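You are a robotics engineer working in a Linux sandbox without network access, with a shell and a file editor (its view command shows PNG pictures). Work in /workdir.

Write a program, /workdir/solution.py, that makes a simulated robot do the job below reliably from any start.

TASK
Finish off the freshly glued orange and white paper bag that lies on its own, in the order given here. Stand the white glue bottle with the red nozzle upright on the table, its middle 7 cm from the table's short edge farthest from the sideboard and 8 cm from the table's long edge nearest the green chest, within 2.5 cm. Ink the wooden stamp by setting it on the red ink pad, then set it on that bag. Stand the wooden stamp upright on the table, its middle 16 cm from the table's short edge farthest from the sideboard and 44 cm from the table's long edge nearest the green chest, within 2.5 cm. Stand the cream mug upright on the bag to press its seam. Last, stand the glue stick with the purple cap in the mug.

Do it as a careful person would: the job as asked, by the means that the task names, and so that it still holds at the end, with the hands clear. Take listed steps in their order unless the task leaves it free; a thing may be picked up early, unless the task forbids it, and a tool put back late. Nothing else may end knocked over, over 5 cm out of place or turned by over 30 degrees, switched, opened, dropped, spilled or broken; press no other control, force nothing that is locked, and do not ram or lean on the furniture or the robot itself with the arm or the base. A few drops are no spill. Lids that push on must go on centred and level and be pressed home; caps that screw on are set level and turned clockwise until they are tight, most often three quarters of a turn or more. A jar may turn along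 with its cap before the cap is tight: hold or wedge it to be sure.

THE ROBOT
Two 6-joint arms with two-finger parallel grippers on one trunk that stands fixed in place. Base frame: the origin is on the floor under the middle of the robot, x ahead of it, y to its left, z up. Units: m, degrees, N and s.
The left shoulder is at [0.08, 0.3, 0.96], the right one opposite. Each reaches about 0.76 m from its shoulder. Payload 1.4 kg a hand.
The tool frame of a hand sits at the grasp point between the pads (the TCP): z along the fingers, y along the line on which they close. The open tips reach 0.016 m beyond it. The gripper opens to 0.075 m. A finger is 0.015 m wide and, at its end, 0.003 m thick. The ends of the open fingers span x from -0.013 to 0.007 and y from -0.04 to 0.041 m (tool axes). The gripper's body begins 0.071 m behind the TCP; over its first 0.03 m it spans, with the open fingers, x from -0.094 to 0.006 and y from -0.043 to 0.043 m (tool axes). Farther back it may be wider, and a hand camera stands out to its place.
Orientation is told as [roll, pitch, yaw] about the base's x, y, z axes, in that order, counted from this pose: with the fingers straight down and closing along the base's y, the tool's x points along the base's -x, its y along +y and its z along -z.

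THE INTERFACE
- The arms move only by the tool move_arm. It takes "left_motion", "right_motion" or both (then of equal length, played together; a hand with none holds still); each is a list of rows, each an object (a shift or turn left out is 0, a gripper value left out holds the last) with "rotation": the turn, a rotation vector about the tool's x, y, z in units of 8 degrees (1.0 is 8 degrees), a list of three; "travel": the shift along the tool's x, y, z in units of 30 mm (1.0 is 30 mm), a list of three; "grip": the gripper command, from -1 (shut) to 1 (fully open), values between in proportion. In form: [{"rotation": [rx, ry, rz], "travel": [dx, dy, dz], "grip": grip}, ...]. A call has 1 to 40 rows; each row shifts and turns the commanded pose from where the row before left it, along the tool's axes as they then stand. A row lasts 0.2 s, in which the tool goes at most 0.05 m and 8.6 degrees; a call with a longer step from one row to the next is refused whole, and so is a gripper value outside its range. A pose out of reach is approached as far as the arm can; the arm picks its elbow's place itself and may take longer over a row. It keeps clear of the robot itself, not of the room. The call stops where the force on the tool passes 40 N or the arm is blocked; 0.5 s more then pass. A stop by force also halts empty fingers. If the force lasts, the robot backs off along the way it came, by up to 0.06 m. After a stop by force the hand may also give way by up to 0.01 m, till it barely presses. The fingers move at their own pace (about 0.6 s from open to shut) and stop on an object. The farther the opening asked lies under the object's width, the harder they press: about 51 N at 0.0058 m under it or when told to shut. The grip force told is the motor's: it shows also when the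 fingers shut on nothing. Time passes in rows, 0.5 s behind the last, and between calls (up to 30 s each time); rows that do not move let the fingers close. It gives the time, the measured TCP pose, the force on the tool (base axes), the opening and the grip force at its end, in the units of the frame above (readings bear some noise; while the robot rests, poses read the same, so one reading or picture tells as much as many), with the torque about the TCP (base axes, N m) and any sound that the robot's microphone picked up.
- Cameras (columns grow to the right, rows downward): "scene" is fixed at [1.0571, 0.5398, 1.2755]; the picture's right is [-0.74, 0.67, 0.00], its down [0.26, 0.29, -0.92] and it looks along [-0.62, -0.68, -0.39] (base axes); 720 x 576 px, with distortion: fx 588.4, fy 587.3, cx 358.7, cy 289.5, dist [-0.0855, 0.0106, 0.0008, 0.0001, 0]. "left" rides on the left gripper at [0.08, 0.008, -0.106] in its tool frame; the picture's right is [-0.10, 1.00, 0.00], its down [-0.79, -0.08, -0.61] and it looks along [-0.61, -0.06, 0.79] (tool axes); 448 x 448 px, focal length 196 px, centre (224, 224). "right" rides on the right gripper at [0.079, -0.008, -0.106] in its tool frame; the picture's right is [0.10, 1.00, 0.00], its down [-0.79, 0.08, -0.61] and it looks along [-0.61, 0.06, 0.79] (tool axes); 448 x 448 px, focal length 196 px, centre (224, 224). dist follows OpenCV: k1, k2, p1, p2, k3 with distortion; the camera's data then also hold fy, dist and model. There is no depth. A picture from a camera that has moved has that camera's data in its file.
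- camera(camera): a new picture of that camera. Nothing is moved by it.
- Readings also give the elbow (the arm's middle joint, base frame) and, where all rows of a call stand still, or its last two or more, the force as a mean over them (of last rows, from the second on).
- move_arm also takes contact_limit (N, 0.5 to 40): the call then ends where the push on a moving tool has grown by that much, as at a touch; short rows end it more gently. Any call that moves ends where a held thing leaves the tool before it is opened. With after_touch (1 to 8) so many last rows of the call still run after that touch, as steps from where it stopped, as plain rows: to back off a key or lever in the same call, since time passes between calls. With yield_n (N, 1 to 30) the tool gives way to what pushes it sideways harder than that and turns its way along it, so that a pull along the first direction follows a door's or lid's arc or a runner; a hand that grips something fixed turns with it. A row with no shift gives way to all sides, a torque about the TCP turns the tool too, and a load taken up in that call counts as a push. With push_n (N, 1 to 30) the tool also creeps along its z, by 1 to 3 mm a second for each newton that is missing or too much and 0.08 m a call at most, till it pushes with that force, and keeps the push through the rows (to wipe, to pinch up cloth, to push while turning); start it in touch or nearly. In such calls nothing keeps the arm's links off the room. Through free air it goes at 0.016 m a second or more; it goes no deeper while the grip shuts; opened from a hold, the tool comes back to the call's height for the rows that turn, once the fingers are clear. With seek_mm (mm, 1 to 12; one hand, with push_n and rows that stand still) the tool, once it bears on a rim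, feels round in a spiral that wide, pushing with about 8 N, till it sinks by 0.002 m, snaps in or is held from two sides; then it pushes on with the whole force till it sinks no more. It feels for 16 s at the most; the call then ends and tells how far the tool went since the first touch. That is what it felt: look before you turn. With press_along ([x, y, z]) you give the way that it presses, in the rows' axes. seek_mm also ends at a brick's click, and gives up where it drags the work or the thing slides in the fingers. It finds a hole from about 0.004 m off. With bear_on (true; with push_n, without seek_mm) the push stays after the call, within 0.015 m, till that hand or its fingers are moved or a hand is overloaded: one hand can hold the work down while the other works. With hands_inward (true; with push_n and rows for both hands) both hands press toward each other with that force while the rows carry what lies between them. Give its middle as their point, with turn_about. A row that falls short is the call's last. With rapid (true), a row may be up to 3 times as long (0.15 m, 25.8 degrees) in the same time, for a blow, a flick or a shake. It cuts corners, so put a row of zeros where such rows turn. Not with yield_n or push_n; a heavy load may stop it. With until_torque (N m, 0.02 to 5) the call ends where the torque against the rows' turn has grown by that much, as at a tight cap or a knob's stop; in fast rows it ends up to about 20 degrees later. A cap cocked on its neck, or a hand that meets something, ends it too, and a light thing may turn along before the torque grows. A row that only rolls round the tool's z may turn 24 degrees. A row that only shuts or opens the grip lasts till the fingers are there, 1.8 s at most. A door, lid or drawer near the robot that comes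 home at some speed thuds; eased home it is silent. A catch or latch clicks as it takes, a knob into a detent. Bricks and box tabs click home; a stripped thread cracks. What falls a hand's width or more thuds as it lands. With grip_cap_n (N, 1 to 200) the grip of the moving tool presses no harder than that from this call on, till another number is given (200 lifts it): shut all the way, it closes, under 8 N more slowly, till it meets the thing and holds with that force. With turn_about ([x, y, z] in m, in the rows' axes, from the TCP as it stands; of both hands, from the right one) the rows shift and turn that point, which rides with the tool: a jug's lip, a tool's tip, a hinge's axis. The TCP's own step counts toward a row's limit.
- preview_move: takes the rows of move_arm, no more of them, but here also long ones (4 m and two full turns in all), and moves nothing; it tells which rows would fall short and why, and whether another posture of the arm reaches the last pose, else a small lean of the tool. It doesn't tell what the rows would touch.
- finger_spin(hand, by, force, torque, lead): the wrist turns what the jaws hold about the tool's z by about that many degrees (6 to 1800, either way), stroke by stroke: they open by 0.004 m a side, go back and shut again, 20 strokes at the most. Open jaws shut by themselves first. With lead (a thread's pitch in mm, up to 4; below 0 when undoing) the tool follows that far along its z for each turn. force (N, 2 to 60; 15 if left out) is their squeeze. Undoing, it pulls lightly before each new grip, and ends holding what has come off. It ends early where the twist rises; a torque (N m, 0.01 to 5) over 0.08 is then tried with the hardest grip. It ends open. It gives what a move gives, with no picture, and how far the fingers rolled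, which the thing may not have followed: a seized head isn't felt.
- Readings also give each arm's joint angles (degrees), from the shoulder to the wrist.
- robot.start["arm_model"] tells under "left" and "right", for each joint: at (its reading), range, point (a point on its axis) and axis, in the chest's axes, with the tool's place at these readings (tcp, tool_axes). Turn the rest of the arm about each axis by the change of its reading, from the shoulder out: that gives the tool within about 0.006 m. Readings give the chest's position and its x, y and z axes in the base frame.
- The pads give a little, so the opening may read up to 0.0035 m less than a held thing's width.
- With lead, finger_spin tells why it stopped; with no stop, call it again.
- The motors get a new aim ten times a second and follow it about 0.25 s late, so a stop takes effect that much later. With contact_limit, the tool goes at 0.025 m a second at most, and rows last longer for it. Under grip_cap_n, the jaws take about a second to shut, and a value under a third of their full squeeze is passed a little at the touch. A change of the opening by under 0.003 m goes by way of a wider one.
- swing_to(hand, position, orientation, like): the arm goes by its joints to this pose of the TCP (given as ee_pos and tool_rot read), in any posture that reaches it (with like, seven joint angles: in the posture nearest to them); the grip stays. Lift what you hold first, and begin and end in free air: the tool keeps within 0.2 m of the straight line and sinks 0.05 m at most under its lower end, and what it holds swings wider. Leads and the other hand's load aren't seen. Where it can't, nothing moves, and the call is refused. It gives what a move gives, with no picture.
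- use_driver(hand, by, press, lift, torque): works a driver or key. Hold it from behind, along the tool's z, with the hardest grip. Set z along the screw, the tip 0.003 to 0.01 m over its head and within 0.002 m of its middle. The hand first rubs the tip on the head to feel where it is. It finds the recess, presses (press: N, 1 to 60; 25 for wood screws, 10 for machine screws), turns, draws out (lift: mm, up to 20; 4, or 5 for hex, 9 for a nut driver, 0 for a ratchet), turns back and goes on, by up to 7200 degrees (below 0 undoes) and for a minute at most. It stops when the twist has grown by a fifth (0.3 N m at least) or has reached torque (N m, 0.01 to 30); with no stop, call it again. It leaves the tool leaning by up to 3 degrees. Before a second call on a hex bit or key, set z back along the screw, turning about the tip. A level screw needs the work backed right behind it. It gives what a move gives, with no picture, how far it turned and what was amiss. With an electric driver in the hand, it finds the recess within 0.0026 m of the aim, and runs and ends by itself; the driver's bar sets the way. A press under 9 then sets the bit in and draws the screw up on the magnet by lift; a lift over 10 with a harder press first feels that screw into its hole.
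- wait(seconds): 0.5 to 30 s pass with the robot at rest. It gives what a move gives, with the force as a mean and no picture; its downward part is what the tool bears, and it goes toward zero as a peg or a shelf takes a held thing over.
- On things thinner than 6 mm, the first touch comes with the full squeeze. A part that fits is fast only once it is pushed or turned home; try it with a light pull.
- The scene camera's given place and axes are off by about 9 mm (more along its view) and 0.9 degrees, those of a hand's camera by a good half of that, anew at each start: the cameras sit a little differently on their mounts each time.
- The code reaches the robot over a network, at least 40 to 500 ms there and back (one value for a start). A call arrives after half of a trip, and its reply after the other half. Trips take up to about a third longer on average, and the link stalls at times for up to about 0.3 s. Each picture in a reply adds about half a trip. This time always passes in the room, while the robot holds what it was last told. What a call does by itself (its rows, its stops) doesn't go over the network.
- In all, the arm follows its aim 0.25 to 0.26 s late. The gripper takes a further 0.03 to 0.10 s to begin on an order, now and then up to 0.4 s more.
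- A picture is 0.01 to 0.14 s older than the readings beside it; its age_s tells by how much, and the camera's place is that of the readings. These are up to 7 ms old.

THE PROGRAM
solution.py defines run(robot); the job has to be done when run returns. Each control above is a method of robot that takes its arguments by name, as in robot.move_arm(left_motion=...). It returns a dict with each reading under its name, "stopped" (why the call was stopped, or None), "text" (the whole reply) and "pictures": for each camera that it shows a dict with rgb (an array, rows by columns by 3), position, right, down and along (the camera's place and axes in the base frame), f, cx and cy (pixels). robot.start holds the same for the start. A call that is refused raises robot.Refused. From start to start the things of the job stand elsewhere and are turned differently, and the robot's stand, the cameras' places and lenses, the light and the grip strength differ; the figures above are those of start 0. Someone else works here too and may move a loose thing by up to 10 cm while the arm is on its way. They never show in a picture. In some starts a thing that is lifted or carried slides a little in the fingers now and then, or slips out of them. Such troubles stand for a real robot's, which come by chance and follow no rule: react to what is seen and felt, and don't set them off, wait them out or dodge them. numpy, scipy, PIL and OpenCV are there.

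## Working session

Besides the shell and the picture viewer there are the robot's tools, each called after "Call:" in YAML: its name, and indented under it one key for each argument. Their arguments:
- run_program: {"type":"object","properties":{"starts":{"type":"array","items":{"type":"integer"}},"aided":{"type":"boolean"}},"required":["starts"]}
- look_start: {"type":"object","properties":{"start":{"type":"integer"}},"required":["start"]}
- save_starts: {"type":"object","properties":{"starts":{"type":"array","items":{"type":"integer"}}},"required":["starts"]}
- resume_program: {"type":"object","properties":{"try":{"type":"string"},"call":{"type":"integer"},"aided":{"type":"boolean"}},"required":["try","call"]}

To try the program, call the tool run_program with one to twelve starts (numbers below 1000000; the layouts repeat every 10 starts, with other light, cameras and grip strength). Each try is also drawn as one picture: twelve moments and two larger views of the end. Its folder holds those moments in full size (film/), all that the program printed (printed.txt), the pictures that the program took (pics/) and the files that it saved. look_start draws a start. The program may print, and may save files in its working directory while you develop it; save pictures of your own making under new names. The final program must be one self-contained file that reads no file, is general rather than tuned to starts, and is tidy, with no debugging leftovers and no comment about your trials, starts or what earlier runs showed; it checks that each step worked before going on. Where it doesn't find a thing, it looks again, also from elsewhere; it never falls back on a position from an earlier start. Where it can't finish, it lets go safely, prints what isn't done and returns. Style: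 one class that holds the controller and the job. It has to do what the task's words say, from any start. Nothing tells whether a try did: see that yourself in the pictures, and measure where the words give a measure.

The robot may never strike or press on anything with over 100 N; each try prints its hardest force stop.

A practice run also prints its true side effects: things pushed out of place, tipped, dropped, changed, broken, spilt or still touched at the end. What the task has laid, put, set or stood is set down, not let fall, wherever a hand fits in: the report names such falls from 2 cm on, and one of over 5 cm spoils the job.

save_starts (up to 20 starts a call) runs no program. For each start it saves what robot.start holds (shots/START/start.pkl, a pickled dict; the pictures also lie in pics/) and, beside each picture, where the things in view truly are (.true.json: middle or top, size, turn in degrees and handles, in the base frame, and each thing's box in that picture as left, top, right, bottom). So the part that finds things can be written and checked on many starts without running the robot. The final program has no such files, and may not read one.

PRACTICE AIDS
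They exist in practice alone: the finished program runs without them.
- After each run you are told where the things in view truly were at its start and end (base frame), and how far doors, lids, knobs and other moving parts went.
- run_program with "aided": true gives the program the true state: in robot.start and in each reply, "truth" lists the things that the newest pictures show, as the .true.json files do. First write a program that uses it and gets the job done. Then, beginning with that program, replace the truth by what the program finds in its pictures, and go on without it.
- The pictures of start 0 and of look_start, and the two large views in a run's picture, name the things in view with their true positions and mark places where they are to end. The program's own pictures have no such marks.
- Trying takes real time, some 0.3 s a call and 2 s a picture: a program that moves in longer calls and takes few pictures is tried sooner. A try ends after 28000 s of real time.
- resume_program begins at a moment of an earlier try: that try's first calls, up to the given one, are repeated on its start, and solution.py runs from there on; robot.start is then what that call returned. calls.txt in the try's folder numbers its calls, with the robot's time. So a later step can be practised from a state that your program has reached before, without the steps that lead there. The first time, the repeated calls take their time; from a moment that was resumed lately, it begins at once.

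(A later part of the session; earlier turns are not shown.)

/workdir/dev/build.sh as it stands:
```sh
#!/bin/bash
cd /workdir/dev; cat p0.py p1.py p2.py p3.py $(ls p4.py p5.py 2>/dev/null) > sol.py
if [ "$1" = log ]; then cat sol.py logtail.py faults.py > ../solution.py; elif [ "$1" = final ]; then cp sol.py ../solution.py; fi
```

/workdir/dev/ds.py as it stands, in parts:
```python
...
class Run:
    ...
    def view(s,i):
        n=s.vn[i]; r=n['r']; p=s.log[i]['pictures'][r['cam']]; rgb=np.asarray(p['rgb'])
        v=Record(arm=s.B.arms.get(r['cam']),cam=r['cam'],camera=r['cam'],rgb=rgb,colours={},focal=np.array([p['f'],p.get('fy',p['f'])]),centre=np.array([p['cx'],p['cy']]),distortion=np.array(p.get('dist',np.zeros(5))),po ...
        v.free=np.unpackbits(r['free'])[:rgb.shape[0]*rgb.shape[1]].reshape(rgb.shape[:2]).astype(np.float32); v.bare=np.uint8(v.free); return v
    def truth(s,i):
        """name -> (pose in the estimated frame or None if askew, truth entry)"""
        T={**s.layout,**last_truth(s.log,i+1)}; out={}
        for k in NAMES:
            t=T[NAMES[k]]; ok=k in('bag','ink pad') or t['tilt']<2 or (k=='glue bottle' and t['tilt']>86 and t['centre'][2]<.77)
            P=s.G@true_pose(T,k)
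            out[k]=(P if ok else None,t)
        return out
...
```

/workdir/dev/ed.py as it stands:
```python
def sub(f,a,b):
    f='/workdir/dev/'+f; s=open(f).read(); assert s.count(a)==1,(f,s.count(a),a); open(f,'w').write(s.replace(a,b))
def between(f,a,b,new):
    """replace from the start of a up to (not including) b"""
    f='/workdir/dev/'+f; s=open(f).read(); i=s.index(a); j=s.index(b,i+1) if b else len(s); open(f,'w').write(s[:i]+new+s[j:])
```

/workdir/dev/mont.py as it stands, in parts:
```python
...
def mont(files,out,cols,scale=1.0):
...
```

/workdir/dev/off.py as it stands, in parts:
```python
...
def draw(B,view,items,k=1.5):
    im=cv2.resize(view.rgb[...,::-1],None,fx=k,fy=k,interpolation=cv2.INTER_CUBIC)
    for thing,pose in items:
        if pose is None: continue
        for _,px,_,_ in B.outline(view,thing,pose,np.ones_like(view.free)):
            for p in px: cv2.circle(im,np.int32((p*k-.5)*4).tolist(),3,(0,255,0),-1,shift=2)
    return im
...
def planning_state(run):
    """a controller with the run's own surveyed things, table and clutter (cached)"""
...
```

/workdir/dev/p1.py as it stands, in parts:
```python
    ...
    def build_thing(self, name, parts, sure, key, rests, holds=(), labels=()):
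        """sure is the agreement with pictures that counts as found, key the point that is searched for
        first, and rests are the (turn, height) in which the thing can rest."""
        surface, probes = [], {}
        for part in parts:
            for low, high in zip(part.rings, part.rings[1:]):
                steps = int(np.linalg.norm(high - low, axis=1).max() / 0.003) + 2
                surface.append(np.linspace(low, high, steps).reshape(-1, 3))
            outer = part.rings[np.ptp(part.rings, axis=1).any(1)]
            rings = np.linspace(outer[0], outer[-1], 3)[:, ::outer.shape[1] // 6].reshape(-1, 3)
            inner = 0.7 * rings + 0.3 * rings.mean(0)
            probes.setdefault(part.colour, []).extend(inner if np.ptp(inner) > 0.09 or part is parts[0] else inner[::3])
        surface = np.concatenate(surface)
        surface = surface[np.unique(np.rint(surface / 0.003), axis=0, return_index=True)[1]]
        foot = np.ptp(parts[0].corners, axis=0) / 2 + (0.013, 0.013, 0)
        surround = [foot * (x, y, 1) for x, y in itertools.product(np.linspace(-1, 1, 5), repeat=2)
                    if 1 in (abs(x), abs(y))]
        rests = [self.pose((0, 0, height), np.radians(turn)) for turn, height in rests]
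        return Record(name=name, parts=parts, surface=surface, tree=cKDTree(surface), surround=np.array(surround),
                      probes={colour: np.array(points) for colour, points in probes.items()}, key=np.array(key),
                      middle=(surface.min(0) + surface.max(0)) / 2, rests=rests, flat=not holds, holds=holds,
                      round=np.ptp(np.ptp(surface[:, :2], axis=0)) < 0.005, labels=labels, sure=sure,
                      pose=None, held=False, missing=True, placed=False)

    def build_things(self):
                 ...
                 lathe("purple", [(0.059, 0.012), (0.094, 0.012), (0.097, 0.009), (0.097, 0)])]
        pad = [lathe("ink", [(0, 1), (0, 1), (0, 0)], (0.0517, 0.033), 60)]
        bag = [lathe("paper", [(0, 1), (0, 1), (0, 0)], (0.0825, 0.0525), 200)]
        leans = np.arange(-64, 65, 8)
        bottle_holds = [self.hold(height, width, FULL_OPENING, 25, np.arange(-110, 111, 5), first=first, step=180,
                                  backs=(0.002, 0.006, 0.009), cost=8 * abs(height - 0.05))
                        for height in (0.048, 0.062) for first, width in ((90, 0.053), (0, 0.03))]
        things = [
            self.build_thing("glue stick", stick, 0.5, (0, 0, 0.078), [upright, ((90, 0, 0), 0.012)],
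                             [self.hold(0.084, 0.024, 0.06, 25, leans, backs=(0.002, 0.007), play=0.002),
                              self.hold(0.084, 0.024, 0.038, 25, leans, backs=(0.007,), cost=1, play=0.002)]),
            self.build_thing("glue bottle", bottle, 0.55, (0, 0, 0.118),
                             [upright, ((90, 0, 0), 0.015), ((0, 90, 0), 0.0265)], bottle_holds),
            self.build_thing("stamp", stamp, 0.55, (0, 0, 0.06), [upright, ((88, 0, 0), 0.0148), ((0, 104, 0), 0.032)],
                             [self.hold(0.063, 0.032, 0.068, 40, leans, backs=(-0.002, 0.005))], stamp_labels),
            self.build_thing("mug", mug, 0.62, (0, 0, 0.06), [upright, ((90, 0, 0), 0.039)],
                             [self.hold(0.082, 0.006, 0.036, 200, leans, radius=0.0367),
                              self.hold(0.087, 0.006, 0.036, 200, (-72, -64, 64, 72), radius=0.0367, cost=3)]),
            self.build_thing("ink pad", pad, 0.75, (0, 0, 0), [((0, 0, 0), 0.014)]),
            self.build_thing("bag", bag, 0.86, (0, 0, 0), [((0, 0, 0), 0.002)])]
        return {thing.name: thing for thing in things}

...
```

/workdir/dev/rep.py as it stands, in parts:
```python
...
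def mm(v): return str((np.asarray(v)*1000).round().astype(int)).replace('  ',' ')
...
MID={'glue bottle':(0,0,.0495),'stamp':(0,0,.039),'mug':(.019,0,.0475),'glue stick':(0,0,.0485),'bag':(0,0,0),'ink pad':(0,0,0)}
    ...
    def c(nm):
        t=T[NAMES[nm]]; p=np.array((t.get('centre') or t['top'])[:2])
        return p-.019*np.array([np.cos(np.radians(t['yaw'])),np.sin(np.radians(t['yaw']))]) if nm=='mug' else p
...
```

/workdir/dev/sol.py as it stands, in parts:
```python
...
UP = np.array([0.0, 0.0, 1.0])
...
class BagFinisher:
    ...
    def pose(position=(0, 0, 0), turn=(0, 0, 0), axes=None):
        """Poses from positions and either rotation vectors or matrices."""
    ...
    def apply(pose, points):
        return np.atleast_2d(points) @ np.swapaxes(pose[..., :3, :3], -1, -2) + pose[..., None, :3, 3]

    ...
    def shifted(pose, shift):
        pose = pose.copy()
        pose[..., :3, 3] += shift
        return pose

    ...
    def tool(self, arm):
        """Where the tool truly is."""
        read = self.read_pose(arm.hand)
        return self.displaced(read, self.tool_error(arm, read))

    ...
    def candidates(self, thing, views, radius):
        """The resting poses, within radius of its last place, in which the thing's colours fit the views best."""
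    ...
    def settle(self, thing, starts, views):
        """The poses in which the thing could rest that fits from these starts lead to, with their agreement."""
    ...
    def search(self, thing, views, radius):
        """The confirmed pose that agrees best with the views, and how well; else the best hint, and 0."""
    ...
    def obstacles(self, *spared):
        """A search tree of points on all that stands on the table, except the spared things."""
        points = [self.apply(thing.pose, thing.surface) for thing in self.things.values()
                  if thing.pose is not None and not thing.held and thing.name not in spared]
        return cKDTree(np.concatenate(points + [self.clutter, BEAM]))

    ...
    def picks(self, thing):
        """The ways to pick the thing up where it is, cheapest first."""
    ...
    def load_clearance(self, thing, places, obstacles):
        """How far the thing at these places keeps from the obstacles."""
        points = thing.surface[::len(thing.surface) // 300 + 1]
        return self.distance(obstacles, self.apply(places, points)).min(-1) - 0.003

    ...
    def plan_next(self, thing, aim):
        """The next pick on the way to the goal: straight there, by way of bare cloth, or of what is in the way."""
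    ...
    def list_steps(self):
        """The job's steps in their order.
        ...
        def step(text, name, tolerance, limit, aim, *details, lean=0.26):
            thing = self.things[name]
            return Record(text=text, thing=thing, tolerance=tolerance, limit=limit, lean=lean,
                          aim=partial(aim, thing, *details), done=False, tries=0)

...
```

```bash
cd /workdir/dev; export OMP_NUM_THREADS=1 OPENBLAS_NUM_THREADS=1; python - <<'EOF'
from ed import *
sub('p1.py',"""        first, and rests are the (turn, height) in which the thing can rest.\"\"\"""","""        first, and rests are the (turns about z, x and y, height) in which the thing can rest.\"\"\"""")
sub('p1.py',"""        rests = [self.pose((0, 0, height), np.radians(turn)) for turn, height in rests]
""","""        rests = [self.pose((0, 0, height), axes=Rotation.from_euler("zxy", turns, degrees=True).as_matrix())
                 for turns, height in rests]
""")
sub('p1.py',"[upright, ((90, 0, 0), 0.012)]","[upright, ((0, 90, 0), 0.012)]")
sub('p1.py',"[upright, ((90, 0, 0), 0.015), ((0, 90, 0), 0.0265)]","[upright, ((0, 90, 0), 0.015), ((0, 0, 90), 0.0265)]")
sub('p1.py',"[upright, ((88, 0, 0), 0.0148), ((0, 104, 0), 0.032)]","[upright, ((0, 88, 0), 0.0148), ((0, 0, 104), 0.032)]")
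sub('p1.py',"[upright, ((90, 0, 0), 0.039)]","[upright, ((-28, 90, 0), 0.039), ((208, 90, 0), 0.039)]")
EOF
./build.sh; cat > x7.py <<'EOF'
# lying mug: search on the logged looks
from ds import *
R=Run(sys.argv[1]); B=R.B; lo,hi=int(sys.argv[2]),int(sys.argv[3])
mug=B.things['mug']; ims=[]
for n in R.notes:
    if n['name']=='search' and n['thing']=='mug' and lo<=n['n']<=hi:
        idx=[i for i in R.vn if i<n['n']]; hand=[i for i in idx if R.vn[i]['r']['cam']!='scene' and i>=lo][-2:]
        V=[R.view(i) for i in hand+[idx[-1]]]
        for k,p in n['poses'].items(): B.things[k].pose=p.copy(); B.things[k].missing=k in n['missing']
        t=R.truth(n['n'])['mug'][1]; c=B.apply(R.G,np.array(t['centre']))[0]
        t0=time.time(); C=B.candidates(mug,V,.2); F=B.settle(mug,C,V); pose,q=B.search(mug,V,.2)
        d=lambda P:int(1000*np.linalg.norm(B.apply(P,np.array(MID['mug']))[0]-c))
        print(n['n'],'cands',[(d(P),int(P[2,2]>.9)) for P in C],'fits',[(d(P),round(float(q),2)) for P,q in F],'->',d(pose),round(q,2),'t%.0f'%(time.time()-t0),flush=True)
        if len(ims)<8: ims+=[draw(B,V[-2],[(mug,pose)],.85)]
mont(ims,'a.png',4)
EOF
timeout 400 python x7.py 013_start2203 153 181
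```

```text
156 cands [(157, 1), (254, 0), (20, 1), (268, 0), (258, 0)] fits [(153, 0.05), (254, 0.27), (19, 0.37), (281, 0.42), (260, 0.25), (157, 0.05), (255, 0.25), (19, 0.34), (278, 0.38), (271, 0.4)] -> 34 0 t2
159 cands [(40, 1), (233, 0), (10, 0), (27, 0), (29, 1)] fits [(39, 0.25), (236, 0.32), (5, 0.73), (26, 0.34), (31, 0.28), (5, 0.66), (22, 0.31), (32, 0.26)] -> 4 0.73 t2
162 cands [(42, 1), (28, 1), (31, 0), (172, 0), (164, 1)] fits [(48, 0.31), (32, 0.25), (26, 0.35), (166, 0.14), (164, 0.23), (28, 0.4), (167, 0.12), (167, 0.27)] -> 3 0.65 t3
165 cands [(50, 1), (247, 0), (30, 0), (258, 0), (22, 1)] fits [(43, 0.32), (244, 0.4), (24, 0.37), (263, 0.4), (22, 0.37), (49, 0.29), (19, 0.34)] -> 3 0.56 t3
168 cands [(234, 0), (233, 0), (261, 0), (255, 0), (270, 0)] fits [(234, 0.24), (233, 0.28), (264, 0.33), (258, 0.29), (271, 0.35), (235, 0.21), (233, 0.26), (257, 0.35), (253, 0.36), (269, 0.35)] -> 33 0 t3
171 cands [(234, 0), (248, 0), (3, 0), (262, 0), (286, 0)] fits [(233, 0.24), (250, 0.28), (2, 0.65), (257, 0.22), (286, 0.31), (234, 0.23), (2, 0.58), (285, 0.28)] -> 2 0.65 t4
175 cands [(233, 0), (248, 0), (5, 0), (14, 0), (273, 0)] fits [(242, 0.29), (250, 0.28), (3, 0.7), (12, 0.58), (274, 0.34), (250, 0.26), (3, 0.63), (12, 0.52)] -> 3 0.7 t2
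178 cands [(274, 0), (37, 1), (253, 0), (48, 0), (4, 0)] fits [(277, 0.36), (33, 0.29), (259, 0.3), (55, 0.26), (6, 0.7), (34, 0.27), (253, 0.28), (6, 0.64)] -> 6 0.7 t2
181 cands [(274, 0), (52, 1), (247, 0), (4, 0), (46, 0)] fits [(276, 0.36), (57, 0.28), (246, 0.34), (6, 0.69), (51, 0.29), (61, 0.27), (245, 0.35), (6, 0.63)] -> 6 0.69 t2
```

```bash
cd /workdir/dev; export OMP_NUM_THREADS=1 OPENBLAS_NUM_THREADS=1; cat > x8.py <<'EOF'
# can a lying mug be righted? random lying poses in a run's state after the stamp is placed
from rep import *
run=sys.argv[1]; B,log,notes=planning_state(run); rng=np.random.default_rng(1)
n=[n for n in notes if n['name']=='attempt' and n['r'][0].startswith('stand the stamp')][-1]
for k,p in n['poses'].items(): B.things[k].pose=p.copy()
B.things['glue bottle'].placed=B.things['stamp'].placed=True
mug=B.things['mug']; a,b=mug.pose[:3,3].copy(),B.things['bag'].pose[:3,3]; step=B.list_steps()[4]
for k in range(int(sys.argv[2])):
    for _ in range(100):
        P=B.pose(turn=rng.uniform(0,7)*UP)@mug.rests[rng.integers(1,3)]; c=a+(b-a)*rng.uniform()+rng.normal(size=3)*(.03,.03,0); c[2]=.75
        P=B.shifted(P,c-B.apply(P,np.array([0,0,.047]))[0]*(1,1,0))
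        if B.load_clearance(mug,P[None],B.obstacles('mug','bag'))[0]>-.002 and B.apply(np.linalg.inv(B.table),c)[0,:2].min()>.03: break
    mug.pose=P; t0=time.time(); p=B.plan_next(mug,step.aim)
    print(mm(c[:2]),'opening az',int(np.degrees(np.arctan2(P[1,2],P[0,2]))),'picks',len(B.picks(mug)),p and (p.thing.name,p.arm.hand,round(p.cost,1),bool(p.aside),'lean',int(np.degrees(np.arccos(-p.tool[2,2]))),int(np.degrees(np.arccos(-(p.placing.pose@p.grasp)[2,2])))),'t%.0f'%(time.time()-t0),flush=True)
EOF
(timeout 500 python x8.py 012_start203 12 > /tmp/a.txt &); timeout 500 python x8.py 012_start305 12; sleep 10; cat /tmp/a.txt
```

```text
[ 557 -147] opening az 115 picks 1 ('mug', 'right', np.float64(5.7), False, 'lean', 33, 56) t2
[390 -25] opening az 125 picks 2 ('mug', 'right', np.float64(5.6), False, 'lean', 34, 56) t1
[ 571 -162] opening az 71 picks 0 None t0
[296 -13] opening az 104 picks 0 None t0
[347 57] opening az -25 picks 0 None t0
[386 -33] opening az -138 picks 2 ('mug', 'left', np.float64(5.6), False, 'lean', 33, 56) t1
[411 -94] opening az -64 picks 0 ('glue stick', 'right', np.float64(0.8), True, 'lean', 32, 32) t6
[ 488 -115] opening az -113 picks 0 None t0
[380 -22] opening az -175 picks 2 ('mug', 'left', np.float64(6.3), False, 'lean', 33, 56) t2
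[382 -66] opening az -57 picks 0 ('glue stick', 'right', np.float64(0.8), True, 'lean', 32, 32) t6
[350 -32] opening az -3 picks 0 None t0
[362  0] opening az -81 picks 2 ('mug', 'right', np.float64(5.7), False, 'lean', 33, 55) t1
[ 524 -274] opening az 115 picks 3 ('mug', 'right', np.float64(5.5), False, 'lean', 33, 56) t2
[ 383 -129] opening az 125 picks 6 ('mug', 'right', np.float64(2.6), False, 'lean', 41, 48) t1
[ 540 -287] opening az 71 picks 0 None t0
[ 296 -111] opening az 104 picks 1 ('mug', 'right', np.float64(8.8), False, 'lean', 25, 64) t0
[347 -40] opening az -25 picks 1 ('mug', 'right', np.float64(9.3), False, 'lean', 25, 64) t1
[ 384 -131] opening az -138 picks 0 None t0
[ 398 -203] opening az -64 picks 0 ('glue stick', 'right', np.float64(0.6), True, 'lean', 16, 15) t10
[ 373 -125] opening az -175 picks 2 ('mug', 'left', np.float64(9.1), False, 'lean', 25, 64) t1
[ 378 -167] opening az -57 picks 1 ('mug', 'right', np.float64(9.3), False, 'lean', 25, 64) t1
[ 404 -214] opening az -87 picks 0 ('glue stick', 'right', np.float64(0.6), True, 'lean', 16, 15) t9
[ 343 -135] opening az -3 picks 0 None t0
[ 514 -227] opening az -91 picks 2 ('mug', 'right', np.float64(5.8), False, 'lean', 33, 55) t2
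```

```bash
cd /workdir; dev/build.sh log
```

```text
(no output)
```

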